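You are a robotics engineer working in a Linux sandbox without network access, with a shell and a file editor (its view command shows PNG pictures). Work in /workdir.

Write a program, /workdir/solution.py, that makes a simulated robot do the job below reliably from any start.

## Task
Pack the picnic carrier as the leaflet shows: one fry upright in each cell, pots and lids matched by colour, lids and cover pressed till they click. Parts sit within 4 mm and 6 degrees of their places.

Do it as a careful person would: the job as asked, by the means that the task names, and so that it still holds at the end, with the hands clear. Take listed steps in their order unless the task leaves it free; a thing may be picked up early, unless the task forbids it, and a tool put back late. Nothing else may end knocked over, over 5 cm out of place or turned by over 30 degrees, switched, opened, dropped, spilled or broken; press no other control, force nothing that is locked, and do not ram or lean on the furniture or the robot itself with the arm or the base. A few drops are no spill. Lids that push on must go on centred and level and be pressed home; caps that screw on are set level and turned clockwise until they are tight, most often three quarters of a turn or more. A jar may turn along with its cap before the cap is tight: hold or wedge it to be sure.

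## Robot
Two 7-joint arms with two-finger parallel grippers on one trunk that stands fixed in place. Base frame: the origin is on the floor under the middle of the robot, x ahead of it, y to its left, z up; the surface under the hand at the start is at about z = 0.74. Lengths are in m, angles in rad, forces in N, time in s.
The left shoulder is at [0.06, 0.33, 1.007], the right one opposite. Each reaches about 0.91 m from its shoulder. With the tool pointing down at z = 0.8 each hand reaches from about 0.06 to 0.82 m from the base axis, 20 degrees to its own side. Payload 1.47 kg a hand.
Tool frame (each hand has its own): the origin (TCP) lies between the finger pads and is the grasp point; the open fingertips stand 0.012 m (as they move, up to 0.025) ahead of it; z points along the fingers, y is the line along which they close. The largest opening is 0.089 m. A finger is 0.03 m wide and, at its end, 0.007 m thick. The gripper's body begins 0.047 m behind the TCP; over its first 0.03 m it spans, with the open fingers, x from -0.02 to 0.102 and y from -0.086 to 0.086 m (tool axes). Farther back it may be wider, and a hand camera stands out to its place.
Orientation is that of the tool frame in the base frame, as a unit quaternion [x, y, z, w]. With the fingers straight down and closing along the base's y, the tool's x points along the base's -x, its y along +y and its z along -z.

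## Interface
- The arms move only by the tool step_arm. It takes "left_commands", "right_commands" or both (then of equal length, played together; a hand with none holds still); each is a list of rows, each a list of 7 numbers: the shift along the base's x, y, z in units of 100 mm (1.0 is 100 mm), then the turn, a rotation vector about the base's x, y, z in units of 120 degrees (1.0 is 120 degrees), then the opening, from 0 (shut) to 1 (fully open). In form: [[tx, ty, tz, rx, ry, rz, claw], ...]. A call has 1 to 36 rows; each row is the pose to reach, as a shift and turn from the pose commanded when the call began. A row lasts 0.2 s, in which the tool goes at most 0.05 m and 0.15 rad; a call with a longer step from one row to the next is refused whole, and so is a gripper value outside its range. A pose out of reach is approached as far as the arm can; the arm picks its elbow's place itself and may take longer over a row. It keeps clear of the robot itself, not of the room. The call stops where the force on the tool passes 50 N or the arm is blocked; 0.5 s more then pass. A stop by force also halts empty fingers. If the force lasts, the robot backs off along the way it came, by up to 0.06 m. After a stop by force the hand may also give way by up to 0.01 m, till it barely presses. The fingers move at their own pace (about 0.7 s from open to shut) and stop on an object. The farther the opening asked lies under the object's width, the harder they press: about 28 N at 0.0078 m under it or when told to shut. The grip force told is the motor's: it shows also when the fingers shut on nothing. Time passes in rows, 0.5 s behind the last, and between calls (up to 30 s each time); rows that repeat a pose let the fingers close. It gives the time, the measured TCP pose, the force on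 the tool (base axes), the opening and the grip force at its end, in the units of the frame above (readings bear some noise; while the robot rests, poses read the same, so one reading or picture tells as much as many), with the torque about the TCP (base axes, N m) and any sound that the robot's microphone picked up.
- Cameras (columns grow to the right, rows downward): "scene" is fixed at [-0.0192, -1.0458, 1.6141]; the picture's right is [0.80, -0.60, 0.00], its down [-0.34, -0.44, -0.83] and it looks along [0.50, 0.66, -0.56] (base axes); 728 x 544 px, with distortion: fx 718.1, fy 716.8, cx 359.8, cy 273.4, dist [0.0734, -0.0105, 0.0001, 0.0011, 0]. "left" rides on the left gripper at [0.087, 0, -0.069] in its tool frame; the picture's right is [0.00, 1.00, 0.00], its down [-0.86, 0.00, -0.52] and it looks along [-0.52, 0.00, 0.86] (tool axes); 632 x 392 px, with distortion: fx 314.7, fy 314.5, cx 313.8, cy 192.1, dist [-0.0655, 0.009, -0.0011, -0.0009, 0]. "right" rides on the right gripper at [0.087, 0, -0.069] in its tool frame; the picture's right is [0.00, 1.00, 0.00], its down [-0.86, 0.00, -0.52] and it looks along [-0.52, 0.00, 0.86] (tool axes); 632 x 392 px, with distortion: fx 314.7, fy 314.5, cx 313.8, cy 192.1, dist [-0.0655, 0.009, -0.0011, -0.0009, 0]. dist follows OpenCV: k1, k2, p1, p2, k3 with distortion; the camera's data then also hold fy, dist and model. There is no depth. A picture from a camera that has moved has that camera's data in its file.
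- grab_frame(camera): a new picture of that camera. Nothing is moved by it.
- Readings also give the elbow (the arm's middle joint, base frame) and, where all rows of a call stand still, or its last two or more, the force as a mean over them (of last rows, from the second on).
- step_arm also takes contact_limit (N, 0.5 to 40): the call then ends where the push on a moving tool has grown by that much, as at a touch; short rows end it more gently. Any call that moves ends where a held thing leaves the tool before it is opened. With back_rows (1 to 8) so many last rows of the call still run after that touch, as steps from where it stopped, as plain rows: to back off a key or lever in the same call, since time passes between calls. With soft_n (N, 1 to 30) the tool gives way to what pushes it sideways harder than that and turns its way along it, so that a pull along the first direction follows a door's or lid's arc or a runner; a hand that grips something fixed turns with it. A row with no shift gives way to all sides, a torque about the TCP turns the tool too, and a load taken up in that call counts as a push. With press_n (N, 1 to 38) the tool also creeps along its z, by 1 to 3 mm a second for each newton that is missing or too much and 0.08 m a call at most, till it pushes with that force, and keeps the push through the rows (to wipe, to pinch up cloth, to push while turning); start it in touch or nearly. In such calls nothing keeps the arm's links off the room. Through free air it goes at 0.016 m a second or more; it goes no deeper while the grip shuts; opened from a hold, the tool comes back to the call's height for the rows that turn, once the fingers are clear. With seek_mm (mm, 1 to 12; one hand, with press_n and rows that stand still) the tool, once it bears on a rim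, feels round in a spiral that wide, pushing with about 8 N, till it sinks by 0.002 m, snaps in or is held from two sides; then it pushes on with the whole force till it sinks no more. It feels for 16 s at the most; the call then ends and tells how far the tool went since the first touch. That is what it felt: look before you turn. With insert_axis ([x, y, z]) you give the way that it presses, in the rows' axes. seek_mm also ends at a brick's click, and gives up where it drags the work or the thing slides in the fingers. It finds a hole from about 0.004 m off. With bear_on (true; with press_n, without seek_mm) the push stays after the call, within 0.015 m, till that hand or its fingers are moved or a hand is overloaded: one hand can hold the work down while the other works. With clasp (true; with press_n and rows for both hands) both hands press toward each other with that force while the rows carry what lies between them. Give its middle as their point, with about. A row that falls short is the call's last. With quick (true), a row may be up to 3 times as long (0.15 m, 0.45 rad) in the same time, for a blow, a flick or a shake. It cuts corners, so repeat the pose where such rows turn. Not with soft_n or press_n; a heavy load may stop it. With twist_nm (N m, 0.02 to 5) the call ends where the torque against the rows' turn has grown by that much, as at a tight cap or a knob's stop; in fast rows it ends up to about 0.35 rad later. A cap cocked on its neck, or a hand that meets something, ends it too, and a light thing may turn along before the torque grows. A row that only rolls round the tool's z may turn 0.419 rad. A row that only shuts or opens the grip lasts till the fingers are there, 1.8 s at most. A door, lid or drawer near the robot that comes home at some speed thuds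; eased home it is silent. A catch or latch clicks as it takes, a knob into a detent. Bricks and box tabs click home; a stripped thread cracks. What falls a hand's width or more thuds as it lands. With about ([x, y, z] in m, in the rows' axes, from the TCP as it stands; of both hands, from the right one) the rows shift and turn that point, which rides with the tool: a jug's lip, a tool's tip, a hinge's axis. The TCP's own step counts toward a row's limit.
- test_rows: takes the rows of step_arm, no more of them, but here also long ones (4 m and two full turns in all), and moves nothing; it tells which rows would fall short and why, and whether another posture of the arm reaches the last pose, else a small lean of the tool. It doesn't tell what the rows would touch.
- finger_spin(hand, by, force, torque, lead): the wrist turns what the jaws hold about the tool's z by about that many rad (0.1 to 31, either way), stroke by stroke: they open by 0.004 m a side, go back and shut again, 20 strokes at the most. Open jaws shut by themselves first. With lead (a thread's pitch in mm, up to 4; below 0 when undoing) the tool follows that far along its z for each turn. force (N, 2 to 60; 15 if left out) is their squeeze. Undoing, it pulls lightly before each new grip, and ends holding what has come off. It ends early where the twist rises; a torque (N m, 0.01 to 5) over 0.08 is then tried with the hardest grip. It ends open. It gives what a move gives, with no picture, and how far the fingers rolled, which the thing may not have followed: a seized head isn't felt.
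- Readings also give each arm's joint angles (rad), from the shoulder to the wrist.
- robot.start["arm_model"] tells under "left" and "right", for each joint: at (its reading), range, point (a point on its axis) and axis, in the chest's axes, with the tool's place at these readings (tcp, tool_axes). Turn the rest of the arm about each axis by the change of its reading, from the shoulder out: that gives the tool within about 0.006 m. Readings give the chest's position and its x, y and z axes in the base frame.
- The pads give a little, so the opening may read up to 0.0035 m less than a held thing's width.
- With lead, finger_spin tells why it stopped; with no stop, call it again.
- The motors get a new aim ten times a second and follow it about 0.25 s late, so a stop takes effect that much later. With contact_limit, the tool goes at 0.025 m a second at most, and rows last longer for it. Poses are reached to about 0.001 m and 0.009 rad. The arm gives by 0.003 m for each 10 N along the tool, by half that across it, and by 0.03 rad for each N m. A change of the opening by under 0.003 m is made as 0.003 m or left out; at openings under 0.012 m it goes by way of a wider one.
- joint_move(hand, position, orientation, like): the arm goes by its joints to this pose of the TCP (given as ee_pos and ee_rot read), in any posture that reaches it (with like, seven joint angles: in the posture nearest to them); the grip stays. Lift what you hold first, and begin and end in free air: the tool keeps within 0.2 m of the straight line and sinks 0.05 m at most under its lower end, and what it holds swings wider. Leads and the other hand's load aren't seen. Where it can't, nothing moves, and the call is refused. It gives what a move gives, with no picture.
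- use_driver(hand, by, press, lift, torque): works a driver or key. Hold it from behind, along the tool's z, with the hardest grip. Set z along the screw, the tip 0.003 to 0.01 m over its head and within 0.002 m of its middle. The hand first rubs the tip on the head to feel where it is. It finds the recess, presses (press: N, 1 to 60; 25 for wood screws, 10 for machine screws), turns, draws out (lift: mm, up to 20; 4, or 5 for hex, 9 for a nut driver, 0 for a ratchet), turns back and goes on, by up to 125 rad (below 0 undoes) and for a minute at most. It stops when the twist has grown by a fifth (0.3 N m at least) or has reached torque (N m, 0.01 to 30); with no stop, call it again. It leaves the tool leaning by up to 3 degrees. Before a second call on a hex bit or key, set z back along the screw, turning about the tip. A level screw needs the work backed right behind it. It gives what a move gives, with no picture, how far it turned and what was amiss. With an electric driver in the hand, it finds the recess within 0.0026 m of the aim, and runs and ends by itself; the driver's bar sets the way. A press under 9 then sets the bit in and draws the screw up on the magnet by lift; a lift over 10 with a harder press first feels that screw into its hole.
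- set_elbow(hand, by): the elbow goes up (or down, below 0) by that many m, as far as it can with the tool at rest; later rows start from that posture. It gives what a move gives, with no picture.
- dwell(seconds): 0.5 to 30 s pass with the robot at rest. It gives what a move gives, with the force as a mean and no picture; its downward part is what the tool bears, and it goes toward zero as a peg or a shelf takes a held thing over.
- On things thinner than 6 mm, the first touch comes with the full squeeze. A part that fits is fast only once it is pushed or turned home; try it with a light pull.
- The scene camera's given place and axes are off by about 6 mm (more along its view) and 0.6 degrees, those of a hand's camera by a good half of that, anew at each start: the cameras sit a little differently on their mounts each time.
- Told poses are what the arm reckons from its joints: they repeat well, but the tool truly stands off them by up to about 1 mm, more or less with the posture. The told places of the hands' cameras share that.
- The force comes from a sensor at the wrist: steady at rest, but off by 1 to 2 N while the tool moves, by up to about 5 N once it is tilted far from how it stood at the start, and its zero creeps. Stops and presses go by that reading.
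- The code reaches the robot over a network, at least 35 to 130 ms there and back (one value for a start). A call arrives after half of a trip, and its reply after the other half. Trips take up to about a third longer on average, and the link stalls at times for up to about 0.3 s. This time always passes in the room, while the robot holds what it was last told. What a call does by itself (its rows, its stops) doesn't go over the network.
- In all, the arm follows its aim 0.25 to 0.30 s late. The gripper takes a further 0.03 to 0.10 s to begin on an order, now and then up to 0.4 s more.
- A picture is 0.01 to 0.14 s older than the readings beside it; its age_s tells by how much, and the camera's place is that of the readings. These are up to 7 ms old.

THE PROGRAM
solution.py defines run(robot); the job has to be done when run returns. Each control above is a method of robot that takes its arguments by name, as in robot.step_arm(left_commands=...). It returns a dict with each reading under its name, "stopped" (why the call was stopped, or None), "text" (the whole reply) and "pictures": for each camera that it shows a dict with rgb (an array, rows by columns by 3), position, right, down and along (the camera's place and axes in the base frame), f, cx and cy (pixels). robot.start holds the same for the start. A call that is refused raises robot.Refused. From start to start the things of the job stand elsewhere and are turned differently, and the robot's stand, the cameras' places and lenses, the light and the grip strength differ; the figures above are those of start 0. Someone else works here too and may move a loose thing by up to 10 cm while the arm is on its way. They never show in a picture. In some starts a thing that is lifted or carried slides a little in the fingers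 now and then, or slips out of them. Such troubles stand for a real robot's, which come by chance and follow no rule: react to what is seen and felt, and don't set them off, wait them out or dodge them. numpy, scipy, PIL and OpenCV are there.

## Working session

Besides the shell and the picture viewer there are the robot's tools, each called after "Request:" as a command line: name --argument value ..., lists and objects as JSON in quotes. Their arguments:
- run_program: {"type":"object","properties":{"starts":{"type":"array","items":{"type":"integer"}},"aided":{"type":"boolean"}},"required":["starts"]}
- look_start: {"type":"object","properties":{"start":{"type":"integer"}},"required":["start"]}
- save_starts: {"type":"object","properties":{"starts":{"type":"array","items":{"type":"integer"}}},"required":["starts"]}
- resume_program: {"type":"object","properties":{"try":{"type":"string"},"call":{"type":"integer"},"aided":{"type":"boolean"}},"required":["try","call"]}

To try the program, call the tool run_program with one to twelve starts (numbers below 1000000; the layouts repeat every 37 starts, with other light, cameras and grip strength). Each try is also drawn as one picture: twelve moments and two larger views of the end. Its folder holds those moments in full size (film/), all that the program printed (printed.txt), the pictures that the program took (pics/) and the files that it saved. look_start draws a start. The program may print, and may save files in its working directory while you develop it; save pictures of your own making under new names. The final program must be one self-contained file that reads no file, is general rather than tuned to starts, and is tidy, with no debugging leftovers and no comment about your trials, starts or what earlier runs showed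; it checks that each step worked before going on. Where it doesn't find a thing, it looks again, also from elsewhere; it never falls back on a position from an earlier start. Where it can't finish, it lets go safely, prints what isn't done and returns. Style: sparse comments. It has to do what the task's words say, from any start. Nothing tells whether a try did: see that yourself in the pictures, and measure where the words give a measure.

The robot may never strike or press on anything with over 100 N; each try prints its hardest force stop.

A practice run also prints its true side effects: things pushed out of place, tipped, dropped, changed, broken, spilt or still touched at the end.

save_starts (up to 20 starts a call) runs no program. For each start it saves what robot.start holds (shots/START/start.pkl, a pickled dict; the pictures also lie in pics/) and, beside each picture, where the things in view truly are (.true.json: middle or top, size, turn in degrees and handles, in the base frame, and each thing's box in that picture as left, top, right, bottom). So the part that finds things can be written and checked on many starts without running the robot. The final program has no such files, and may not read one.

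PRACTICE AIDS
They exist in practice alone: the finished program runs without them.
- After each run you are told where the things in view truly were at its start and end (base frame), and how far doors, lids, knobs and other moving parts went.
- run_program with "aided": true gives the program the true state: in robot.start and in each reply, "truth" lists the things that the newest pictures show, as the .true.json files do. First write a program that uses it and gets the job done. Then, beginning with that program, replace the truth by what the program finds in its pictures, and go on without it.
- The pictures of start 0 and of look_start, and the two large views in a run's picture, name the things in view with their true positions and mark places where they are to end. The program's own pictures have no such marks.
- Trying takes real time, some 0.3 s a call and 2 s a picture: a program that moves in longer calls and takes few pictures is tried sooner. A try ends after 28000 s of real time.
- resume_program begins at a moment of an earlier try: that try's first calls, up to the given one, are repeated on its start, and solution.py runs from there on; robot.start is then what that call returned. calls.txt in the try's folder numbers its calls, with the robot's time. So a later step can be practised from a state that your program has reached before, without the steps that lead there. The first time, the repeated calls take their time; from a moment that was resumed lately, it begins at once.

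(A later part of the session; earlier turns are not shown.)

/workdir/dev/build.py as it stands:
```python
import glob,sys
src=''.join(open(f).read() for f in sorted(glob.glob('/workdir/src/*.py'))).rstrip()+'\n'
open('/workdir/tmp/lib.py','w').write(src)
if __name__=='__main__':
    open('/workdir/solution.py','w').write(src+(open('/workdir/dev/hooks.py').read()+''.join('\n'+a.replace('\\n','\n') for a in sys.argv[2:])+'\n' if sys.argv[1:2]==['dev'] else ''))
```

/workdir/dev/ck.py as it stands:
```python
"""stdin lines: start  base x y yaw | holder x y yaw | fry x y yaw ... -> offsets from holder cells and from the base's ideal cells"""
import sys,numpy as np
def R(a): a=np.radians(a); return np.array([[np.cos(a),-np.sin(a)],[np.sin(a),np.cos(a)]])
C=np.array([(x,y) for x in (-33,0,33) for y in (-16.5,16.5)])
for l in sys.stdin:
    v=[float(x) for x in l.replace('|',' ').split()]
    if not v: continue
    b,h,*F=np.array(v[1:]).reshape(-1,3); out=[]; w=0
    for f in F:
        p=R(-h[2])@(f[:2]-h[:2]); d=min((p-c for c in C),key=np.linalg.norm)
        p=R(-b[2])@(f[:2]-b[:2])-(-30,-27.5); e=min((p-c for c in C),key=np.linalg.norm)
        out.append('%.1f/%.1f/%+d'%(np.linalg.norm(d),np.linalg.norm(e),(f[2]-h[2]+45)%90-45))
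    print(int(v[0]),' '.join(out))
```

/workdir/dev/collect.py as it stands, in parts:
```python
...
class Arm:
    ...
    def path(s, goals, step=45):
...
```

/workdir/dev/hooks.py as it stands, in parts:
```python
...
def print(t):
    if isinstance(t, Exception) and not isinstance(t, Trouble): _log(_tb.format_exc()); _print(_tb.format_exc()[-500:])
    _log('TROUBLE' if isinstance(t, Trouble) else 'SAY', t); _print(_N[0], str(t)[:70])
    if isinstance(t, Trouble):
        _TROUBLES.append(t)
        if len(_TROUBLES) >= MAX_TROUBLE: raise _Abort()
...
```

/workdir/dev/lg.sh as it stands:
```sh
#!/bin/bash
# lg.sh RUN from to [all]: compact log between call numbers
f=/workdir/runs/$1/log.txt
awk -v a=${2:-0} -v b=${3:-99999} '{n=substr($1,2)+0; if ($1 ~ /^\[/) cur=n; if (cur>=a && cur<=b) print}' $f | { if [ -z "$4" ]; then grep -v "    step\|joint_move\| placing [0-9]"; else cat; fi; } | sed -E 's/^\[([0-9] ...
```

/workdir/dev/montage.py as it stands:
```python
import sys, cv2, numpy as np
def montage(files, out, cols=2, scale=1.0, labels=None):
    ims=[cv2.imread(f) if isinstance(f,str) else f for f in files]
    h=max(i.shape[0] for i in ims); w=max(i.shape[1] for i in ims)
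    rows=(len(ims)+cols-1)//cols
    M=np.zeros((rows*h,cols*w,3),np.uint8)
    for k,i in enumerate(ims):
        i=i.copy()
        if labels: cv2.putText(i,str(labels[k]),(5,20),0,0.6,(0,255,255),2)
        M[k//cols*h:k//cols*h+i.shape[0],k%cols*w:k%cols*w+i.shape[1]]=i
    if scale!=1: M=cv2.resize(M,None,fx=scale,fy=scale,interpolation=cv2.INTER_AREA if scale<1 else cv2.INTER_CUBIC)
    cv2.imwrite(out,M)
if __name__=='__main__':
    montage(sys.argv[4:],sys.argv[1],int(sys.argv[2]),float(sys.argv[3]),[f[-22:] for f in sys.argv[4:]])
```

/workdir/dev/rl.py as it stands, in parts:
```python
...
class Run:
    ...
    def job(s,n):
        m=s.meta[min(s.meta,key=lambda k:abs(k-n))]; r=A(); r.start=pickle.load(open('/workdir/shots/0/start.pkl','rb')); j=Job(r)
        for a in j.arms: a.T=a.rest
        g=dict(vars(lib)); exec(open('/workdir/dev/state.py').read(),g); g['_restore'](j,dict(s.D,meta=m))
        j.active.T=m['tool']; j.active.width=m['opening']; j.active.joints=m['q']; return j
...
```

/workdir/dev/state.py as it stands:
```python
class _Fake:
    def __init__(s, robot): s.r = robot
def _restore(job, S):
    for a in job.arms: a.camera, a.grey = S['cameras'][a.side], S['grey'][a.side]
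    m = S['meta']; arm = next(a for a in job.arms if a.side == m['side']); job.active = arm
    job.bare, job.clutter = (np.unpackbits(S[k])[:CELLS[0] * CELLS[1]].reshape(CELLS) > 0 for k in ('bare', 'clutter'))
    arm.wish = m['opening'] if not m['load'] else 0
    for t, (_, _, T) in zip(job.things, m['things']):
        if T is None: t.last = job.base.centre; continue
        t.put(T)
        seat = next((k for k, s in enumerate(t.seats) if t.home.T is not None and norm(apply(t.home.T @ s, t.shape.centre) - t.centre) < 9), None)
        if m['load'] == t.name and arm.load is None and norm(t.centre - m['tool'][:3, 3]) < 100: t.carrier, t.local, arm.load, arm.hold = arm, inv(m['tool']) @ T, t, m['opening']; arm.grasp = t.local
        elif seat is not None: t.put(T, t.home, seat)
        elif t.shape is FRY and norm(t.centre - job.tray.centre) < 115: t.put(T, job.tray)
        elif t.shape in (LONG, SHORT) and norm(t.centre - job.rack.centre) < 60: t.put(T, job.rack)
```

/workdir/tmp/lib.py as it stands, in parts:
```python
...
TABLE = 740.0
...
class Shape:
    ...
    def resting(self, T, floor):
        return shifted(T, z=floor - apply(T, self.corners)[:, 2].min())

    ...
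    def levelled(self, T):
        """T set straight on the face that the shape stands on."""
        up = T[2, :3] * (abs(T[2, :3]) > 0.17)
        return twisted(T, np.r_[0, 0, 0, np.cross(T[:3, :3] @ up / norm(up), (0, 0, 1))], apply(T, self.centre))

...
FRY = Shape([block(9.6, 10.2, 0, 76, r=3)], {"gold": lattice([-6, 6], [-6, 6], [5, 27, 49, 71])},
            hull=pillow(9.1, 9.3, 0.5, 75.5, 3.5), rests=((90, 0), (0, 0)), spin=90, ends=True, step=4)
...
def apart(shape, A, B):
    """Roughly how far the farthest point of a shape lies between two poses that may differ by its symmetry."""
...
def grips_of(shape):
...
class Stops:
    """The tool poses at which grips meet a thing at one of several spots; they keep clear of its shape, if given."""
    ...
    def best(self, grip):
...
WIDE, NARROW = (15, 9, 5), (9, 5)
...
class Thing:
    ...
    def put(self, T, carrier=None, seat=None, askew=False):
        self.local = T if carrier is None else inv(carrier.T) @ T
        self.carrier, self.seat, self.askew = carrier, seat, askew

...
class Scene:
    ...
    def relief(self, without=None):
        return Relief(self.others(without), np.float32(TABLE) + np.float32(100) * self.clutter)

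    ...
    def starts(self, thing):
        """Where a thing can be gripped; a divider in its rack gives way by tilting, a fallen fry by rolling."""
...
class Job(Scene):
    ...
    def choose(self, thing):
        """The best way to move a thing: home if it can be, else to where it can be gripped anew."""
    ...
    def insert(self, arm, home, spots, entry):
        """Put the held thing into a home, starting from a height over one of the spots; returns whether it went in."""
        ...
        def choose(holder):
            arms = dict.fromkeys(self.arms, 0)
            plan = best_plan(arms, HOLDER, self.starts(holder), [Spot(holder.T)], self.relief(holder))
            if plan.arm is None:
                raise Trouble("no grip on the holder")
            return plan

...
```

Request:
run_program --starts '[267,268,269,270,272,273,274,275,276,278,279,281]'

```text
start 267: the program ran to its end; ended at 1219 s after 647 calls; force stops 0; side effects: none; picture: runs/043_start267/film.png
truly, at the start (base frame, m): carrier base middle [0.604, 0.095, 0.754], turned 12.0 degrees; mayonnaise pot middle [0.656, -0.077, 0.761], turned -120.0 degrees; horseradish pot middle [0.499, -0.123, 0.761], turned -136.0 degrees; mustard pot middle [0.584, -0.075, 0.761], turned 90.0 degrees; ice pack middle [0.439, 0.444, 0.771], turned 168.0 degrees; parmesan shaker middle [0.717, -0.147, 0.773], turned -142.0 degrees; fry holder middle [0.471, 0.293, 0.765], turned 12.0 degrees; long divider middle [0.668, 0.283, 0.771], turned -108.0 degrees; short divider middle [0.629, 0.295, 0.771], turned -108.0 degrees; short divider middle [0.591, 0.307, 0.771], turned -108.0 degrees; zucchini fry middle [0.596, 0.51, 0.762], turned -79.0 degrees; zucchini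 fry middle [0.602, 0.47, 0.762], turned -86.0 degrees; zucchini fry middle [0.609, 0.42, 0.762], turned -80.0 degrees; zucchini fry middle [0.702, 0.53, 0.762], turned -84.0 degrees; zucchini fry middle [0.709, 0.48, 0.762], turned -78.0 degrees; zucchini fry middle [0.716, 0.437, 0.762], turned -82.0 degrees
truly, at the end (base frame, m): carrier base middle [0.61, 0.097, 0.754], turned 11.0 degrees; horseradish pot middle [0.602, 0.133, 0.767], turned -92.0 degrees; mustard pot middle [0.656, 0.144, 0.767], turned 103.0 degrees; ice pack middle [0.663, 0.102, 0.777], turned 11.0 degrees; parmesan shaker middle [0.671, 0.068, 0.779], turned -129.0 degrees; fry holder middle [0.587, 0.063, 0.771], turned 11.0 degrees; long divider middle [0.588, 0.062, 0.775], turned -169.0 degrees; short divider middle [0.571, 0.059, 0.775], turned 101.0 degrees; short divider middle [0.603, 0.066, 0.775], turned -79.0 degrees; zucchini fry middle [0.584, 0.078, 0.788], turned -169.0 degrees; zucchini fry middle [0.558, 0.039, 0.788], turned -169.0 degrees; zucchini fry middle [0.552, 0.072, 0.788], turned 100.0 degrees; zucchini fry middle [0.614, 0.087, 0.788], turned 14.0 degrees; zucchini fry middle [0.622, 0.052, 0.788], turned 12.0 degrees; zucchini fry middle [0.59, 0.048, 0.788], turned -168.0 degrees; white pot lid middle [0.548, 0.122, 0.786], turned 119.0 degrees
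289 the long divider left the fingers
350 the long divider is not where it was
647 the carrier is packed

start 268: the program ran to its end; ended at 1127 s after 662 calls; force stops 0; side effects: none; picture: runs/043_start268/film.png
truly, at the start (base frame, m): carrier base middle [0.637, -0.02, 0.754], turned -130.0 degrees; mayonnaise pot middle [0.592, -0.2, 0.761], turned -114.0 degrees; horseradish pot middle [0.62, -0.419, 0.761], turned 105.0 degrees; mustard pot middle [0.692, -0.214, 0.761], turned 52.0 degrees; ice pack middle [0.468, 0.221, 0.771], turned -111.0 degrees; parmesan shaker middle [0.763, -0.226, 0.773], turned 15.0 degrees; fry holder middle [0.573, 0.195, 0.765], turned -94.0 degrees; long divider middle [0.748, 0.164, 0.771], turned -85.0 degrees; short divider middle [0.708, 0.161, 0.771], turned -85.0 degrees; short divider middle [0.669, 0.157, 0.771], turned -85.0 degrees; zucchini fry middle [0.591, 0.437, 0.762], turned -105.0 degrees; zucchini fry middle [0.578, 0.397, 0.762], turned -112.0 degrees; zucchini fry middle [0.563, 0.35, 0.762], turned -106.0 degrees; zucchini fry middle [0.695, 0.407, 0.762], turned -110.0 degrees; zucchini fry middle [0.68, 0.359, 0.762], turned -104.0 degrees; zucchini fry middle [0.666, 0.318, 0.762], turned -108.0 degrees
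truly, at the end (base frame, m): carrier base middle [0.646, -0.016, 0.754], turned -129.0 degrees; mayonnaise pot middle [0.71, 0.003, 0.767], turned -123.0 degrees; mustard pot middle [0.64, -0.082, 0.767], turned 145.0 degrees; ice pack middle [0.61, -0.056, 0.777], turned -130.0 degrees; parmesan shaker middle [0.581, -0.032, 0.779], turned 36.0 degrees; fry holder middle [0.645, 0.024, 0.771], turned -129.0 degrees; long divider middle [0.644, 0.024, 0.775], turned -129.0 degrees; short divider middle [0.655, 0.036, 0.775], turned -39.0 degrees; short divider middle [0.634, 0.011, 0.775], turned -40.0 degrees; zucchini fry middle [0.611, 0.01, 0.788], turned -39.0 degrees; zucchini fry middle [0.657, 0.014, 0.788], turned -39.0 degrees; zucchini fry middle [0.632, 0.036, 0.788], turned -129.0 degrees; zucchini fry middle [0.636, -0.012, 0.788], turned 141.0 degrees; zucchini fry middle [0.678, 0.039, 0.788], turned 140.0 degrees; zucchini fry middle [0.653, 0.062, 0.788], turned -39.0 degrees; white pot lid middle [0.71, 0.003, 0.786], turned -152.0 degrees
117 the grip on the yellow pot missed
662 the carrier is packed

start 269: the program ran to its end; ended at 964 s after 548 calls; force stops 0; side effects: none; picture: runs/043_start269/film.png
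truly, at the start (base frame, m): carrier base middle [0.651, 0.013, 0.754], turned -98.0 degrees; mayonnaise pot middle [0.554, -0.227, 0.761], turned -84.0 degrees; horseradish pot middle [0.576, -0.345, 0.761], turned -99.0 degrees; mustard pot middle [0.635, -0.144, 0.761], turned -83.0 degrees; ice pack middle [0.529, 0.34, 0.771], turned -11.0 degrees; parmesan shaker middle [0.792, -0.014, 0.773], turned -151.0 degrees; fry holder middle [0.569, 0.211, 0.765], turned -102.0 degrees; long divider middle [0.747, 0.218, 0.771], turned -70.0 degrees; short divider middle [0.71, 0.205, 0.771], turned -70.0 degrees; short divider middle [0.672, 0.191, 0.771], turned -70.0 degrees; zucchini fry middle [0.685, 0.424, 0.762], turned -78.0 degrees; zucchini fry middle [0.692, 0.383, 0.762], turned -85.0 degrees; zucchini fry middle [0.699, 0.333, 0.762], turned -79.0 degrees; zucchini fry middle [0.792, 0.443, 0.762], turned -83.0 degrees; zucchini fry middle [0.799, 0.393, 0.762], turned -77.0 degrees; zucchini fry middle [0.805, 0.351, 0.762], turned -81.0 degrees
truly, at the end (base frame, m): carrier base middle [0.658, 0.014, 0.754], turned -98.0 degrees; horseradish pot middle [0.695, 0.008, 0.767], turned -63.0 degrees; mustard pot middle [0.687, -0.046, 0.767], turned -78.0 degrees; ice pack middle [0.648, -0.039, 0.777], turned 82.0 degrees; parmesan shaker middle [0.611, -0.033, 0.779], turned -144.0 degrees; fry holder middle [0.636, 0.048, 0.771], turned 82.0 degrees; long divider middle [0.637, 0.047, 0.775], turned -98.0 degrees; short divider middle [0.639, 0.064, 0.775], turned -8.0 degrees; short divider middle [0.634, 0.031, 0.775], turned -8.0 degrees; zucchini fry middle [0.653, 0.047, 0.788], turned -8.0 degrees; zucchini fry middle [0.657, 0.079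, 0.788], turned -8.0 degrees; zucchini fry middle [0.62, 0.049, 0.788], turned 171.0 degrees; zucchini fry middle [0.614, 0.017, 0.788], turned 172.0 degrees; zucchini fry middle [0.623, 0.083, 0.788], turned -8.0 degrees; zucchini fry middle [0.647, 0.013, 0.788], turned -8.0 degrees; white pot lid middle [0.702, 0.063, 0.786], turned 150.0 degrees
548 the carrier is packed

start 270: the program ran to its end; ended at 927 s after 526 calls; force stops 0; side effects: none; picture: runs/043_start270/film.png
truly, at the start (base frame, m): carrier base middle [0.656, 0.067, 0.754], turned 97.0 degrees; mayonnaise pot middle [0.602, -0.159, 0.761], turned -86.0 degrees; horseradish pot middle [0.622, -0.267, 0.761], turned 29.0 degrees; mustard pot middle [0.676, -0.108, 0.761], turned 86.0 degrees; ice pack middle [0.478, 0.294, 0.771], turned -53.0 degrees; parmesan shaker middle [0.784, -0.04, 0.773], turned 14.0 degrees; fry holder middle [0.506, 0.078, 0.765], turned 108.0 degrees; long divider middle [0.66, 0.263, 0.771], turned -87.0 degrees; short divider middle [0.62, 0.261, 0.771], turned -87.0 degrees; short divider middle [0.58, 0.259, 0.771], turned -87.0 degrees; zucchini fry middle [0.594, 0.47, 0.762], turned -79.0 degrees; zucchini fry middle [0.6, 0.429, 0.762], turned -86.0 degrees; zucchini fry middle [0.607, 0.38, 0.762], turned -80.0 degrees; zucchini fry middle [0.701, 0.489, 0.762], turned -84.0 degrees; zucchini fry middle [0.708, 0.439, 0.762], turned -78.0 degrees; zucchini fry middle [0.714, 0.396, 0.762], turned -82.0 degrees
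truly, at the end (base frame, m): carrier base middle [0.664, 0.07, 0.754], turned 97.0 degrees; mayonnaise pot middle [0.635, 0.011, 0.767], turned -80.0 degrees; horseradish pot middle [0.628, 0.065, 0.767], turned 51.0 degrees; mustard pot middle [0.621, 0.12, 0.767], turned 93.0 degrees; ice pack middle [0.661, 0.123, 0.777], turned -83.0 degrees; parmesan shaker middle [0.698, 0.128, 0.779], turned 22.0 degrees; fry holder middle [0.696, 0.044, 0.771], turned -83.0 degrees; long divider middle [0.697, 0.044, 0.775], turned 97.0 degrees; short divider middle [0.695, 0.06, 0.775], turned 7.0 degrees; short divider middle [0.698, 0.027, 0.775], turned -173.0 degrees; zucchini fry middle [0.712, 0.047, 0.788], turned 7.0 degrees; zucchini fry middle [0.708, 0.08, 0.788], turned 6.0 degrees; zucchini fry middle [0.68, 0.043, 0.788], turned -83.0 degrees; zucchini fry middle [0.683, 0.009, 0.788], turned 97.0 degrees; zucchini fry middle [0.676, 0.073, 0.788], turned 7.0 degrees; zucchini fry middle [0.716, 0.013, 0.788], turned 7.0 degrees
526 the carrier is packed

start 272: the program ran to its end; ended at 1139 s after 624 calls; force stops 0; side effects: none; picture: runs/043_start272/film.png
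truly, at the start (base frame, m): carrier base middle [0.612, 0.077, 0.754], turned -16.0 degrees; mayonnaise pot middle [0.618, -0.197, 0.761], turned -89.0 degrees; horseradish pot middle [0.505, -0.308, 0.761], turned -104.0 degrees; mustard pot middle [0.722, -0.097, 0.761], turned 115.0 degrees; ice pack middle [0.504, 0.35, 0.771], turned 65.0 degrees; parmesan shaker middle [0.765, 0.084, 0.773], turned 116.0 degrees; fry holder middle [0.529, 0.246, 0.765], turned 35.0 degrees; long divider middle [0.729, 0.273, 0.771], turned -84.0 degrees; short divider middle [0.69, 0.269, 0.771], turned -84.0 degrees; short divider middle [0.65, 0.264, 0.771], turned -84.0 degrees; zucchini fry middle [0.657, 0.483, 0.762], turned -93.0 degrees; zucchini fry middle [0.653, 0.442, 0.762], turned -100.0 degrees; zucchini fry middle [0.647, 0.392, 0.762], turned -94.0 degrees; zucchini fry middle [0.765, 0.475, 0.762], turned -98.0 degrees; zucchini fry middle [0.759, 0.425, 0.762], turned -92.0 degrees; zucchini fry middle [0.755, 0.382, 0.762], turned -96.0 degrees
truly, at the end (base frame, m): carrier base middle [0.621, 0.081, 0.754], turned -16.0 degrees; mayonnaise pot middle [0.579, 0.132, 0.767], turned -61.0 degrees; horseradish pot middle [0.631, 0.116, 0.767], turned -90.0 degrees; mustard pot middle [0.685, 0.101, 0.767], turned 160.0 degrees; ice pack middle [0.671, 0.062, 0.777], turned -16.0 degrees; fry holder middle [0.585, 0.061, 0.771], turned -16.0 degrees; long divider middle [0.585, 0.061, 0.775], turned 164.0 degrees; short divider middle [0.569, 0.066, 0.775], turned -106.0 degrees; short divider middle [0.601, 0.057, 0.775], turned -106.0 degrees; zucchini fry middle [0.549, 0.055, 0.788], turned 163.0 degrees; zucchini fry middle [0.59, 0.079, 0.788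], turned -16.0 degrees; zucchini fry middle [0.58, 0.046, 0.788], turned 164.0 degrees; zucchini fry middle [0.62, 0.069, 0.788], turned -15.0 degrees; zucchini fry middle [0.558, 0.088, 0.788], turned 164.0 degrees; zucchini fry middle [0.612, 0.039, 0.788], turned 164.0 degrees; white pot lid middle [0.579, 0.132, 0.786], turned -80.0 degrees
231 the ice pack left the fingers
624 the carrier is packed

start 273: the program ran to its end; ended at 1028 s after 597 calls; force stops 0; side effects: none; picture: runs/043_start273/film.png
truly, at the start (base frame, m): carrier base middle [0.639, -0.121, 0.754], turned -112.0 degrees; mayonnaise pot middle [0.584, -0.394, 0.761], turned -66.0 degrees; horseradish pot middle [0.56, -0.5, 0.761], turned -150.0 degrees; mustard pot middle [0.693, -0.293, 0.761], turned -141.0 degrees; ice pack middle [0.445, 0.114, 0.771], turned 50.0 degrees; parmesan shaker middle [0.583, -0.298, 0.773], turned 45.0 degrees; fry holder middle [0.466, -0.005, 0.765], turned -112.0 degrees; long divider middle [0.717, 0.08, 0.771], turned -95.0 degrees; short divider middle [0.677, 0.084, 0.771], turned -95.0 degrees; short divider middle [0.637, 0.087, 0.771], turned -95.0 degrees; zucchini fry middle [0.519, 0.292, 0.762], turned -76.0 degrees; zucchini fry middle [0.527, 0.252, 0.762], turned -83.0 degrees; zucchini fry middle [0.537, 0.203, 0.762], turned -77.0 degrees; zucchini fry middle [0.625, 0.317, 0.762], turned -81.0 degrees; zucchini fry middle [0.634, 0.268, 0.762], turned -75.0 degrees; zucchini fry middle [0.643, 0.225, 0.762], turned -79.0 degrees
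truly, at the end (base frame, m): carrier base middle [0.622, -0.09, 0.754], turned -111.0 degrees; mayonnaise pot middle [0.677, -0.053, 0.767], turned -41.0 degrees; mustard pot middle [0.636, -0.155, 0.767], turned -132.0 degrees; ice pack middle [0.6, -0.139, 0.777], turned -111.0 degrees; parmesan shaker middle [0.565, -0.125, 0.779], turned 53.0 degrees; fry holder middle [0.606, -0.053, 0.771], turned -111.0 degrees; long divider middle [0.606, -0.054, 0.775], turned -112.0 degrees; short divider middle [0.612, -0.038, 0.775], turned -21.0 degrees; short divider middle [0.6, -0.068, 0.775], turned -21.0 degrees; zucchini fry middle [0.593, -0.047, 0.788], turned -112.0 degrees; zucchini fry middle [0.622, -0.058, 0.788], turned 159.0 degrees; zucchini fry middle [0.634, -0.029, 0.788], turned -20.0 degrees; zucchini fry middle [0.605, -0.015, 0.788], turned -22.0 degrees; zucchini fry middle [0.609, -0.091, 0.788], turned -20.0 degrees; zucchini fry middle [0.58, -0.078, 0.788], turned 69.0 degrees; white pot lid middle [0.677, -0.053, 0.787], turned 46.0 degrees
597 the carrier is packed

start 274: the program ran to its end; ended at 1278 s after 667 calls; force stops 0; side effects: none; picture: runs/043_start274/film.png
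truly, at the start (base frame, m): carrier base middle [0.675, 0.061, 0.754], turned 177.0 degrees; mayonnaise pot middle [0.683, -0.174, 0.761], turned 168.0 degrees; horseradish pot middle [0.603, -0.358, 0.761], turned -153.0 degrees; mustard pot middle [0.598, -0.141, 0.761], turned -91.0 degrees; ice pack middle [0.521, 0.182, 0.771], turned 159.0 degrees; parmesan shaker middle [0.762, -0.059, 0.773], turned 142.0 degrees; fry holder middle [0.498, -0.011, 0.765], turned 152.0 degrees; long divider middle [0.708, 0.266, 0.771], turned -85.0 degrees; short divider middle [0.668, 0.263, 0.771], turned -85.0 degrees; short divider middle [0.628, 0.259, 0.771], turned -85.0 degrees; zucchini fry middle [0.606, 0.464, 0.762], turned -77.0 degrees; zucchini fry middle [0.613, 0.424, 0.762], turned -84.0 degrees; zucchini fry middle [0.621, 0.374, 0.762], turned -78.0 degrees; zucchini fry middle [0.711, 0.486, 0.762], turned -82.0 degrees; zucchini fry middle [0.72, 0.437, 0.762], turned -76.0 degrees; zucchini fry middle [0.728, 0.394, 0.762], turned -80.0 degrees
truly, at the end (base frame, m): carrier base middle [0.684, 0.061, 0.754], turned 177.0 degrees; mayonnaise pot middle [0.737, 0.021, 0.767], turned 105.0 degrees; horseradish pot middle [0.682, 0.023, 0.767], turned -156.0 degrees; mustard pot middle [0.628, 0.026, 0.767], turned -78.0 degrees; ice pack middle [0.631, 0.066, 0.777], turned 178.0 degrees; parmesan shaker middle [0.633, 0.105, 0.779], turned 154.0 degrees; fry holder middle [0.716, 0.087, 0.771], turned 177.0 degrees; long divider middle [0.716, 0.087, 0.775], turned 177.0 degrees; short divider middle [0.7, 0.088, 0.775], turned -93.0 degrees; short divider middle [0.733, 0.086, 0.775], turned -93.0 degrees; zucchini fry middle [0.717, 0.104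, 0.788], turned -2.0 degrees; zucchini fry middle [0.715, 0.069, 0.788], turned -3.0 degrees; zucchini fry middle [0.683, 0.103, 0.788], turned -2.0 degrees; zucchini fry middle [0.682, 0.072, 0.788], turned -92.0 degrees; zucchini fry middle [0.749, 0.103, 0.788], turned -1.0 degrees; zucchini fry middle [0.748, 0.071, 0.788], turned -2.0 degrees
461 the fry is not where it was
479 no grip on the fry
494 no grip on the fry
667 the carrier is packed

start 275: the program ran to its end; ended at 1136 s after 635 calls; force stops 0; side effects: none; picture: runs/043_start275/film.png
truly, at the start (base frame, m): carrier base middle [0.589, 0.091, 0.754], turned -83.0 degrees; mayonnaise pot middle [0.446, -0.07, 0.761], turned -71.0 degrees; horseradish pot middle [0.565, -0.202, 0.761], turned 123.0 degrees; mustard pot middle [0.631, -0.071, 0.761], turned -151.0 degrees; ice pack middle [0.456, 0.407, 0.771], turned 41.0 degrees; parmesan shaker middle [0.744, 0.083, 0.773], turned -157.0 degrees; fry holder middle [0.494, 0.263, 0.765], turned 91.0 degrees; long divider middle [0.696, 0.283, 0.771], turned -85.0 degrees; short divider middle [0.656, 0.279, 0.771], turned -85.0 degrees; short divider middle [0.616, 0.276, 0.771], turned -85.0 degrees; zucchini fry middle [0.624, 0.524, 0.762], turned -108.0 degrees; zucchini fry middle [0.609, 0.486, 0.762], turned -115.0 degrees; zucchini fry middle [0.591, 0.439, 0.762], turned -109.0 degrees; zucchini fry middle [0.726, 0.488, 0.762], turned -113.0 degrees; zucchini fry middle [0.708, 0.442, 0.762], turned -107.0 degrees; zucchini fry middle [0.692, 0.401, 0.762], turned -111.0 degrees
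truly, at the end (base frame, m): carrier base middle [0.597, 0.089, 0.754], turned -83.0 degrees; mayonnaise pot middle [0.626, 0.148, 0.767], turned -49.0 degrees; horseradish pot middle [0.633, 0.093, 0.767], turned 130.0 degrees; ice pack middle [0.6, 0.035, 0.777], turned 97.0 degrees; parmesan shaker middle [0.562, 0.031, 0.779], turned -165.0 degrees; fry holder middle [0.567, 0.116, 0.771], turned -83.0 degrees; long divider middle [0.567, 0.115, 0.775], turned -83.0 degrees; short divider middle [0.565, 0.132, 0.775], turned 7.0 degrees; short divider middle [0.569, 0.099, 0.775], turned -173.0 degrees; zucchini fry middle [0.554, 0.08, 0.788], turned 97.0 degrees; zucchini fry middle [0.549, 0.114, 0.788], turned 8.0 degrees; zucchini fry middle [0.584, 0.118, 0.788], turned -173.0 degrees; zucchini fry middle [0.586, 0.084, 0.788], turned -174.0 degrees; zucchini fry middle [0.546, 0.146, 0.788], turned 7.0 degrees; zucchini fry middle [0.58, 0.152, 0.788], turned 6.0 degrees; white pot lid middle [0.626, 0.148, 0.786], turned -57.0 degrees
635 the carrier is packed

start 276: the program ran to its end; ended at 1104 s after 607 calls; force stops 0; side effects: none; picture: runs/043_start276/film.png
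truly, at the start (base frame, m): carrier base middle [0.614, 0.049, 0.754], turned -178.0 degrees; mayonnaise pot middle [0.674, -0.192, 0.761], turned -110.0 degrees; horseradish pot middle [0.687, -0.297, 0.761], turned 43.0 degrees; mustard pot middle [0.629, -0.096, 0.761], turned 74.0 degrees; ice pack middle [0.49, 0.397, 0.771], turned -120.0 degrees; parmesan shaker middle [0.746, -0.08, 0.773], turned 179.0 degrees; fry holder middle [0.529, 0.233, 0.765], turned 52.0 degrees; long divider middle [0.711, 0.216, 0.771], turned -106.0 degrees; short divider middle [0.672, 0.227, 0.771], turned -106.0 degrees; short divider middle [0.634, 0.238, 0.771], turned -106.0 degrees; zucchini fry middle [0.671, 0.435, 0.762], turned -73.0 degrees; zucchini fry middle [0.681, 0.395, 0.762], turned -80.0 degrees; zucchini fry middle [0.692, 0.347, 0.762], turned -74.0 degrees; zucchini fry middle [0.775, 0.464, 0.762], turned -78.0 degrees; zucchini fry middle [0.787, 0.416, 0.762], turned -72.0 degrees; zucchini fry middle [0.797, 0.374, 0.762], turned -76.0 degrees
truly, at the end (base frame, m): carrier base middle [0.621, 0.054, 0.754], turned -178.0 degrees; mayonnaise pot middle [0.677, 0.018, 0.767], turned -93.0 degrees; horseradish pot middle [0.622, 0.017, 0.767], turned -15.0 degrees; mustard pot middle [0.567, 0.015, 0.767], turned 91.0 degrees; ice pack middle [0.567, 0.055, 0.777], turned -178.0 degrees; parmesan shaker middle [0.567, 0.093, 0.779], turned -163.0 degrees; fry holder middle [0.651, 0.083, 0.771], turned -178.0 degrees; long divider middle [0.651, 0.083, 0.775], turned -178.0 degrees; short divider middle [0.668, 0.084, 0.775], turned -88.0 degrees; short divider middle [0.635, 0.083, 0.775], turned -88.0 degrees; zucchini fry middle [0.65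, 0.101, 0.788], turned 2.0 degrees; zucchini fry middle [0.651, 0.067, 0.788], turned -86.0 degrees; zucchini fry middle [0.617, 0.066, 0.788], turned -179.0 degrees; zucchini fry middle [0.617, 0.097, 0.788], turned 2.0 degrees; zucchini fry middle [0.683, 0.099, 0.788], turned 2.0 degrees; zucchini fry middle [0.684, 0.068, 0.788], turned 2.0 degrees
225 the ice pack left the fingers
386 the fry left the fingers
607 the carrier is packed

start 278: the program ran to its end; ended at 1031 s after 556 calls; force stops 0; side effects: none; picture: runs/043_start278/film.png
truly, at the start (base frame, m): carrier base middle [0.595, -0.06, 0.754], turned -90.0 degrees; mayonnaise pot middle [0.665, -0.235, 0.761], turned -115.0 degrees; horseradish pot middle [0.525, -0.403, 0.761], turned -115.0 degrees; mustard pot middle [0.571, -0.241, 0.761], turned -25.0 degrees; ice pack middle [0.536, 0.227, 0.771], turned -43.0 degrees; parmesan shaker middle [0.734, -0.039, 0.773], turned 125.0 degrees; fry holder middle [0.448, 0.052, 0.765], turned 76.0 degrees; long divider middle [0.661, 0.098, 0.771], turned -88.0 degrees; short divider middle [0.621, 0.097, 0.771], turned -88.0 degrees; short divider middle [0.581, 0.095, 0.771], turned -88.0 degrees; zucchini fry middle [0.677, 0.331, 0.762], turned -92.0 degrees; zucchini fry middle [0.674, 0.289, 0.762], turned -99.0 degrees; zucchini fry middle [0.669, 0.24, 0.762], turned -93.0 degrees; zucchini fry middle [0.785, 0.325, 0.762], turned -97.0 degrees; zucchini fry middle [0.781, 0.275, 0.762], turned -91.0 degrees; zucchini fry middle [0.777, 0.232, 0.762], turned -95.0 degrees
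truly, at the end (base frame, m): carrier base middle [0.605, -0.055, 0.754], turned -90.0 degrees; mayonnaise pot middle [0.641, 0.0, 0.767], turned -101.0 degrees; horseradish pot middle [0.642, -0.055, 0.767], turned -85.0 degrees; mustard pot middle [0.643, -0.11, 0.767], turned -11.0 degrees; ice pack middle [0.601, -0.109, 0.777], turned -90.0 degrees; parmesan shaker middle [0.564, -0.108, 0.779], turned 125.0 degrees; fry holder middle [0.578, -0.026, 0.771], turned -90.0 degrees; long divider middle [0.578, -0.026, 0.775], turned -90.0 degrees; short divider middle [0.578, -0.01, 0.775], turned 0.0 degrees; short divider middle [0.578, -0.043, 0.775], turned 0.0 degrees; zucchini fry middle [0.561, -0.026, 0.788], turned 180.0 degrees; zucchini fry middle [0.594, 0.009, 0.788], turned 0.0 degrees; zucchini fry middle [0.595, -0.025, 0.788], turned 0.0 degrees; zucchini fry middle [0.563, -0.059, 0.788], turned 89.0 degrees; zucchini fry middle [0.561, 0.009, 0.788], turned -180.0 degrees; zucchini fry middle [0.593, -0.06, 0.788], turned 0.0 degrees
556 the carrier is packed

start 279: the program ran to its end; ended at 1060 s after 577 calls; force stops 0; side effects: none; picture: runs/043_start279/film.png
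truly, at the start (base frame, m): carrier base middle [0.636, 0.055, 0.754], turned -94.0 degrees; mayonnaise pot middle [0.541, -0.212, 0.761], turned -120.0 degrees; horseradish pot middle [0.589, -0.334, 0.761], turned -157.0 degrees; mustard pot middle [0.76, -0.095, 0.761], turned -169.0 degrees; ice pack middle [0.497, 0.362, 0.771], turned -110.0 degrees; parmesan shaker middle [0.776, 0.033, 0.773], turned -30.0 degrees; fry holder middle [0.509, 0.228, 0.765], turned 67.0 degrees; long divider middle [0.749, 0.222, 0.771], turned -82.0 degrees; short divider middle [0.709, 0.216, 0.771], turned -82.0 degrees; short divider middle [0.67, 0.21, 0.771], turned -82.0 degrees; zucchini fry middle [0.664, 0.432, 0.762], turned -88.0 degrees; zucchini fry middle [0.663, 0.391, 0.762], turned -95.0 degrees; zucchini fry middle [0.662, 0.341, 0.762], turned -89.0 degrees; zucchini fry middle [0.772, 0.434, 0.762], turned -93.0 degrees; zucchini fry middle [0.771, 0.384, 0.762], turned -87.0 degrees; zucchini fry middle [0.77, 0.34, 0.762], turned -91.0 degrees
truly, at the end (base frame, m): carrier base middle [0.643, 0.055, 0.754], turned -94.0 degrees; mayonnaise pot middle [0.684, 0.107, 0.767], turned 179.0 degrees; horseradish pot middle [0.68, 0.052, 0.767], turned -101.0 degrees; mustard pot middle [0.677, -0.003, 0.767], turned -159.0 degrees; ice pack middle [0.635, 0.001, 0.777], turned -94.0 degrees; parmesan shaker middle [0.599, 0.004, 0.779], turned -34.0 degrees; fry holder middle [0.619, 0.087, 0.771], turned -94.0 degrees; long divider middle [0.619, 0.087, 0.775], turned -94.0 degrees; short divider middle [0.62, 0.104, 0.775], turned -4.0 degrees; short divider middle [0.618, 0.07, 0.775], turned -4.0 degrees; zucchini fry middle [0.6, 0.054, 0.788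], turned 176.0 degrees; zucchini fry middle [0.637, 0.12, 0.788], turned -3.0 degrees; zucchini fry middle [0.602, 0.088, 0.788], turned 176.0 degrees; zucchini fry middle [0.633, 0.052, 0.788], turned 178.0 degrees; zucchini fry middle [0.635, 0.085, 0.788], turned -3.0 degrees; zucchini fry middle [0.604, 0.122, 0.788], turned 176.0 degrees
577 the carrier is packed

start 281: the program ran to its end; ended at 1026 s after 560 calls; force stops 0; side effects: none; picture: runs/043_start281/film.png
truly, at the start (base frame, m): carrier base middle [0.57, 0.005, 0.754], turned 2.0 degrees; mayonnaise pot middle [0.626, -0.243, 0.761], turned 55.0 degrees; horseradish pot middle [0.594, -0.396, 0.761], turned 106.0 degrees; mustard pot middle [0.656, -0.124, 0.761], turned -79.0 degrees; ice pack middle [0.466, 0.373, 0.771], turned 118.0 degrees; parmesan shaker middle [0.789, -0.086, 0.773], turned 172.0 degrees; fry holder middle [0.551, 0.224, 0.765], turned -99.0 degrees; long divider middle [0.711, 0.217, 0.771], turned -85.0 degrees; short divider middle [0.671, 0.214, 0.771], turned -85.0 degrees; short divider middle [0.631, 0.21, 0.771], turned -85.0 degrees; zucchini fry middle [0.611, 0.479, 0.762], turned -109.0 degrees; zucchini fry middle [0.596, 0.44, 0.762], turned -116.0 degrees; zucchini fry middle [0.577, 0.394, 0.762], turned -110.0 degrees; zucchini fry middle [0.713, 0.442, 0.762], turned -114.0 degrees; zucchini fry middle [0.694, 0.395, 0.762], turned -108.0 degrees; zucchini fry middle [0.678, 0.355, 0.762], turned -112.0 degrees
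truly, at the end (base frame, m): carrier base middle [0.576, 0.007, 0.754], turned 3.0 degrees; mayonnaise pot middle [0.519, 0.041, 0.767], turned 88.0 degrees; horseradish pot middle [0.575, 0.044, 0.767], turned 168.0 degrees; mustard pot middle [0.629, 0.047, 0.767], turned -166.0 degrees; ice pack middle [0.63, 0.005, 0.777], turned 3.0 degrees; parmesan shaker middle [0.633, -0.031, 0.779], turned 175.0 degrees; fry holder middle [0.548, -0.023, 0.771], turned 3.0 degrees; long divider middle [0.548, -0.022, 0.775], turned -177.0 degrees; short divider middle [0.564, -0.022, 0.775], turned -87.0 degrees; short divider middle [0.531, -0.024, 0.775], turned -87.0 degrees; zucchini fry middle [0.549, -0.039, 0.788], turned 94.0 degrees; zucchini fry middle [0.514, -0.009, 0.788], turned -86.0 degrees; zucchini fry middle [0.546, -0.007, 0.788], turned -177.0 degrees; zucchini fry middle [0.579, -0.004, 0.788], turned 3.0 degrees; zucchini fry middle [0.582, -0.037, 0.788], turned 93.0 degrees; zucchini fry middle [0.515, -0.04, 0.788], turned -177.0 degrees
560 the carrier is packed
```

```bash
cd /workdir && python dev/ck.py <<'E'
267 610 97 11 587 63 11 584 78 -169 558 39 -169 552 72 100 614 87 14 622 52 12 590 48 -168
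268 646 -16 -129 645 24 -129 611 10 -39 657 14 -39 632 36 -129 636 -12 141 678 39 140 653 62 -39
269 658 14 -98 636 48 82 653 47 -8 657 79 -8 620 49 171 614 17 172 623 83 -8 647 13 -8
270 664 70 97 696 44 -83 712 47 7 708 80 6 680 43 -83 683 9 97 676 73 7 716 13 7
272 621 81 -16 585 61 -16 549 55 163 590 79 -16 580 46 164 620 69 -15 558 88 164 612 39 164
273 622 -90 -111 606 -53 -111 593 -47 -112 622 -58 159 634 -29 -20 605 -15 -22 609 -91 -20 580 -78 69
274 684 61 177 716 87 177 717 104 -2 715 69 -3 683 103 -2 682 72 -92 749 103 -1 748 71 -2
275 597 89 -83 567 116 -83 554 80 97 549 114 8 584 118 -173 586 84 -174 546 146 7 580 152 6
276 621 54 -178 651 83 -178 650 101 2 651 67 -86 617 66 -179 617 97 2 683 99 2 684 68 2
278 605 -55 -90 578 -26 -90 561 -26 180 594 9 0 595 -25 0 563 -59 89 561 9 -180 593 -60 0
279 643 55 -94 619 87 -94 600 54 176 637 120 -3 602 88 176 633 52 178 635 85 -3 604 122 176
281 576 7 3 548 -23 3 549 -39 94 514 -9 -86 546 -7 -177 579 -4 3 582 -37 93 515 -40 -177
E
dev/lg.sh 043_start274 440 530 | grep -v "refit FRY\|refit TRAY" | head -60
```

```text
267 1.2/2.8/+0 1.5/3.1/+0 1.1/2.8/-1 2.7/1.1/+3 1.2/2.5/+1 1.2/1.1/+1
268 1.3/1.3/+0 0.9/0.7/+0 1.6/1.6/+0 1.1/0.7/+0 0.6/1.3/-1 2.0/2.1/+0
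269 1.5/2.5/+0 0.6/1.6/+0 1.3/1.6/-1 1.2/0.2/+0 1.3/0.5/+0 0.7/0.5/+0
270 1.1/1.6/+0 1.3/1.8/-1 1.1/2.0/+0 0.7/0.4/+0 1.8/2.0/+0 0.5/0.7/+0
272 0.8/1.3/-1 2.2/0.9/+0 1.0/1.0/+0 1.8/1.0/+1 2.1/0.6/+0 3.0/1.1/+0
273 2.4/1.5/-1 1.1/0.5/+0 1.2/1.8/+1 2.9/1.6/-1 1.4/2.7/+1 1.2/1.0/+0
274 0.5/1.0/+1 1.5/1.5/+0 2.4/2.1/+1 0.3/0.4/+1 1.5/1.4/+2 2.2/2.4/+1
275 1.4/0.7/+0 1.6/0.9/+1 0.6/1.7/+0 1.9/0.8/-1 1.0/0.4/+0 1.4/2.4/-1
276 1.6/2.1/+0 0.8/1.0/+2 1.7/1.3/-1 1.4/1.0/+0 1.7/1.3/+0 0.7/0.9/+0
278 0.5/1.0/+0 2.1/1.0/+0 1.1/1.0/+0 1.5/2.2/-1 2.1/1.0/+0 1.8/2.2/+0
279 1.3/1.5/+0 1.4/1.5/+1 0.6/0.8/+0 0.9/1.4/+2 1.0/1.1/+1 1.3/1.2/+0
281 0.5/0.8/+1 0.8/1.8/+1 1.2/1.6/+0 1.4/0.6/+0 0.8/0.7/+0 1.5/0.5/+0
442 end misfit 3.83 d [-3.1 11.6]
445 end misfit 3.82 d [-3.5 11.7]
448 end misfit 3.81 d [-3.5 11.1]
461 search FRY 4 4 q 0.23 (555.3 -98.2 740.0 yaw -110.4 tilt 0.0)
461 search FRY 4 4 q 0.21 (554.4 -101.2 740.1 yaw -115.9 tilt 0.0)
461 TROUBLE the fry is not where it was
462 RECOVER fry
475 refit BASE q 0.79 d [-0.2 0 0] 
475 search FRY 3 6 q 0.61 (557.0 -111.8 749.5 yaw 122.9 tilt 90.0)
475 search FRY 3 6 q 0.77 (556.2 -112.2 749.7 yaw -147.3 tilt 89.9)
475 search FRY 3 6 q 0.34 (553.7 -111.8 785.5 yaw -59.7 tilt 118.4)
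475 search FRY 3 6 q 0.21 (558.9 -133.1 793.2 yaw -40.3 tilt 106.4)
475 search FRY 3 6 q 0.11 (429.9 -106.0 794.0 yaw 76.0 tilt 10.7)
475 search FRY 3 6 q 0.19 (433.9 -115.9 821.2 yaw 79.0 tilt 9.3)
475 RECOVERED (556.2 -112.2 751.0 yaw -147.0 tilt 90.0)
475 DRAG fry (556.2 -112.2 751.0 yaw -147.0 tilt 90.0)
478 descend short 3.9
479 TROUBLE no grip on the fry
480 RECOVER fry
490 refit BASE q 0.75 d [-0.1 0.4 0] 
490 search FRY 3 6 q 0.63 (563.2 -128.6 749.6 yaw 122.8 tilt 90.0)
490 search FRY 3 6 q 0.79 (563.1 -129.8 748.9 yaw -151.4 tilt 89.2)
490 search FRY 3 6 q 0.44 (566.3 -125.7 759.7 yaw -159.0 tilt 87.3)
490 search FRY 3 6 q 0.22 (553.3 -115.9 784.1 yaw 52.5 tilt 88.4)
490 search FRY 3 6 q 0.08 (564.3 -134.3 795.7 yaw 49.6 tilt 86.3)
490 search FRY 3 6 q 0.14 (483.0 -236.0 817.0 yaw 49.7 tilt 24.6)
490 RECOVERED (563.1 -129.8 750.8 yaw -147.3 tilt 90.0)
490 DRAG fry (563.1 -129.8 750.8 yaw -147.3 tilt 90.0)
493 descend short 4.5
494 TROUBLE no grip on the fry
495 RECOVER fry
505 refit BASE q 0.79 d [0.1 -0.4 -0.1] 
505 search FRY 3 6 q 0.63 (556.2 -115.8 749.5 yaw 123.3 tilt 90.0)
505 search FRY 3 6 q 0.80 (555.1 -116.5 748.3 yaw -148.8 tilt 89.7)
505 search FRY 3 6 q 0.36 (548.0 -106.1 756.9 yaw 90.5 tilt 74.6)
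505 search FRY 3 6 q 0.20 (549.3 -120.1 784.2 yaw 48.7 tilt 88.8)
505 search FRY 3 6 q 0.09 (546.3 -117.9 799.6 yaw 59.5 tilt 86.2)
505 search FRY 3 6 q 0.14 (489.2 -210.6 820.3 yaw 9.0 tilt 1.1)
505 RECOVERED (555.1 -116.5 748.3 yaw -148.8 tilt 89.7)
505 plan right cost 12.1 w 19 pick[4.0 lean 60 bear -90 slack 139 open 34] place[4.6 lean -30 bear -124 slack 55 open 24 seat 5 drop 8]
520 plan right cost 12.1 w 19 pick[3.9 lean 60 bear -90 slack 139 open 34] place[4.6 lean -30 bear -124 slack 55 open 24 seat 5 drop 8]
523 descend short -0.4
524 took w 20.4 q [1.2 0.8 -0.3 1.7 -0.8 1.2 2.4]
529 grip FRY q 0.56 d [-0.8 0 -1.3] 
529 refit BASE q 0.87 d [0.1 0.2 0] 
529 refit HOLDER q 0.88 d [0 0.2 0] 
530 descend short 0.3
```

```bash
cd /workdir && W=240 dev/lg.sh 043_start274 415 442 all | grep -v "refit FRY\|refit TRAY" | head -40; python dev/rl.py 043_start274 3 520 428:a 442:a 475:a
```

```text
415 step l 3 [329.9 400.4 1059.9] F [-0.1, 0.2, 0.2] w 0.0248 q [-2.3 1 2.5 2.3 -0.5 1.7 0.4] 
416 joint_move l 0 [317.5 382.2 1047.3] F [-0.1, 0.3, 0.2] w 0.0248 q [-0.2 -0.7 0 2.4 0 1.5 -0.2] 
418 step l 22 [662 478.3 847.5] F [0.5, 0.8, 0.8] w 0.0349 q [-0.3 0.4 0 2.1 0.2 0.1 -0.3] 
420 plan left cost 12.1 w 19 pick[4.0 lean 60 bear -6 slack 243 open 34] place[4.7 lean -30 bear 105 slack 22 open 24 seat 2 drop 8]
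422 step l 9 [664 479.9 808.5] F [1.6, 1.2, 1.7] w 0.0349 q [-0.7 0.8 0.5 2.2 0 -0.8 -0.4] 
423 step l 11 [663 480.3 780.1] F [1.5, 1.5, 1.5] w 0.0349 q [-0.7 0.9 0.5 2.2 0 -0.9 -0.4] 
423 descend short 0.7
424 step l 2 [663 480.4 780.2] F [1.5, 1.3, 1.8] w 0.02 q [-0.7 0.9 0.5 2.2 0 -0.9 -0.4] 
424 took w 20.0 q [-0.7 0.9 0.5 2.2 0 -0.9 -0.4]
425 step l 5 [662.8 480.5 795.9] F [1.4, 1.3, 1.2] w 0.02 q [-0.7 0.8 0.5 2.2 0 -0.9 -0.4] 
425 placing 4.7 lean -30 bear 104 slack 22 seat 2 drop 8
426 step l 5 [663 480.5 822.7] F [1.4, 1.3, 1.2] w 0.02 q [-0.8 0.8 0.5 2.3 0 -0.8 -0.4] 
427 step l 22 [741.5 152.2 928.3] F [-0.1, 0.2, -0.7] w 0.02 q [0.1 0.8 0 1.1 0.5 1.2 1.3] 
428 step l 5 [750.9 120.4 924.4] F [-0.6, -0.3, -0.6] w 0.02 q [0.1 1 0 0.7 0.5 1.4 1.6] 
430 grip FRY q 0.70 d [0.3 0.6 0.5] r [-0.9 0 0.5] 
430 refit BASE q 0.87 d [-0.1 -0.2 -0.1] 
430 refit HOLDER q 0.90 d [-0.1 -0.2 0] 
430 placing 4.8 lean -30 bear 105 slack 18 seat 2 drop 8
431 step l 11 [749.7 120.1 894] F [-0.3, -0.3, -0.6] w 0.0181 q [0.1 1 0 0.8 0.5 1.3 1.5] 
431 descend short 0.5
433 grip FRY q 0.24 d [2 1.7 3.4] r [-2.5 0 1.4] 
434 step l 6 [750.1 120.1 933.6] F [-0.6, -0.3, -0.6] w 0.0181 q [0.1 1 0 0.7 0.5 1.4 1.6] 
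434 insert False
434 placing 1.1 lean -30 bear 85 slack 41 seat None drop 0.0
435 step l 19 [563.2 -96 846.7] F [-0.2, -0.6, -0.7] w 0.0181 q [0.5 0.9 0.1 1.1 0.4 1.3 1.2] 
436 step l 14 [563.2 -96.5 829.7] F [-0.1, -0.8, -0.2] w 0.0181 q [0.5 0.9 0.1 1.1 0.4 1.3 1.2] stopped in row 9 (left hand): the force on the tool changed by as much as was asked; the c
436 descend short 9.7
437 step l 2 [563.2 -96.5 829.7] F [-0.3, -0.7, -0.3] w 0.0267 q [0.5 0.9 0.1 1.1 0.4 1.3 1.2] 
437 plan left cost 3.6 w 19 pick[0.3 lean 15 bear 87 slack 64 open 34] place[1.2 lean 15 bear 18 slack 45 open 28 seat 3 drop 0]
438 step l 5 [563.8 -96.9 856.7] F [-0.3, -0.5, -0.7] w 0.0267 q [0.5 0.9 0.1 1.1 0.4 1.3 1.2] 
440 step l 22 [508.3 -70.4 871.9] F [-0.1, 0.4, 0.3] w 0.0336 q [0.5 0.4 0.2 2 -0.1 0.4 0.1] 
442 end misfit 3.83 d [-3.1 11.6]
```

View /workdir/tmp/o.png

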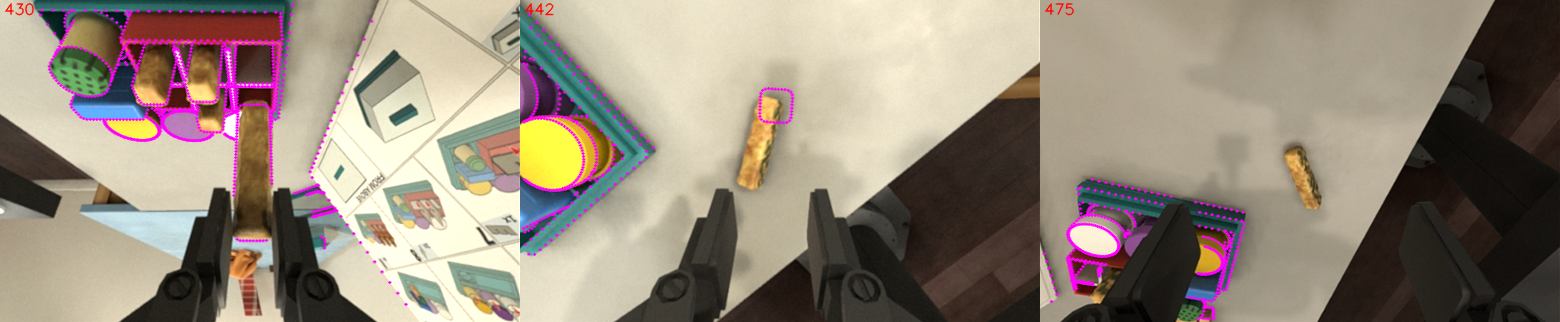

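```bash
cd /workdir && cat > tmp/ng.py <<'E'
import sys; sys.path.insert(0,'dev')
from rl import *
R=Run('043_start274')
for n in (480,495):
    ns=[k for k in R.meta if k>=n][0]
    F=[f for f in R.fits if f['shape']=='FRY' and f['n']<=n and f['n']>n-8 and f['q']>0.7]
    f=max(F,key=lambda f:f['q']); print(f['n'],f['q']); print(np.round(f['U'],2))
    j=R.job(ns); fry=[t for t in j.fries if t.T is None][0]
    T=f['U']; level=FRY.resting(FRY.levelled(T),TABLE); print(np.round(level,2), apart(FRY,T,level))
    fry.put(level)
    j.drag=lambda t:None
    rel=j.relief(fry)
    for arm in j.arms:
        for g in grips_of(FRY):
            s=Stops(arm,FRY,g,j.starts(fry),rel,WIDE); ok=np.nonzero(np.isfinite(s.bounds))[0]
            print(arm.side,len(g.tools),len(ok),min([s.best(k).cost for k in ok[:300]],default=None))
    try: print(j.choose(fry).cost)
    except Trouble as t: print(t)
E
python tmp/ng.py
```

```text
475 0.7723351060015938
[[  -0.2   -0.8   -0.5  556.2]
 [  -0.1   -0.5    0.8 -112.2]
 [  -1.     0.2    0.   749.7]
 [   0.     0.     0.     1. ]]
[[  -0.2   -0.8   -0.5  556.2]
 [  -0.1   -0.5    0.8 -112.2]
 [  -1.     0.2    0.   751. ]
 [   0.     0.     0.     1. ]] 1.2526345719881051
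left 2960 480 inf
left 570 0 None
right 2960 594 inf
right 570 0 None
no grip on the fry
490 0.7858424630063077
[[  -0.2   -0.8   -0.5  563.1]
 [  -0.1   -0.5    0.8 -129.8]
 [  -1.     0.2    0.   748.9]
 [   0.     0.     0.     1. ]]
[[  -0.2   -0.8   -0.5  563.1]
 [  -0.1   -0.5    0.8 -129.8]
 [  -1.     0.2    0.   750.8]
 [   0.     0.     0.     1. ]] 1.9295892806628534
left 2960 484 inf
left 570 0 None
right 2960 622 inf
right 570 0 None
no grip on the fry
```

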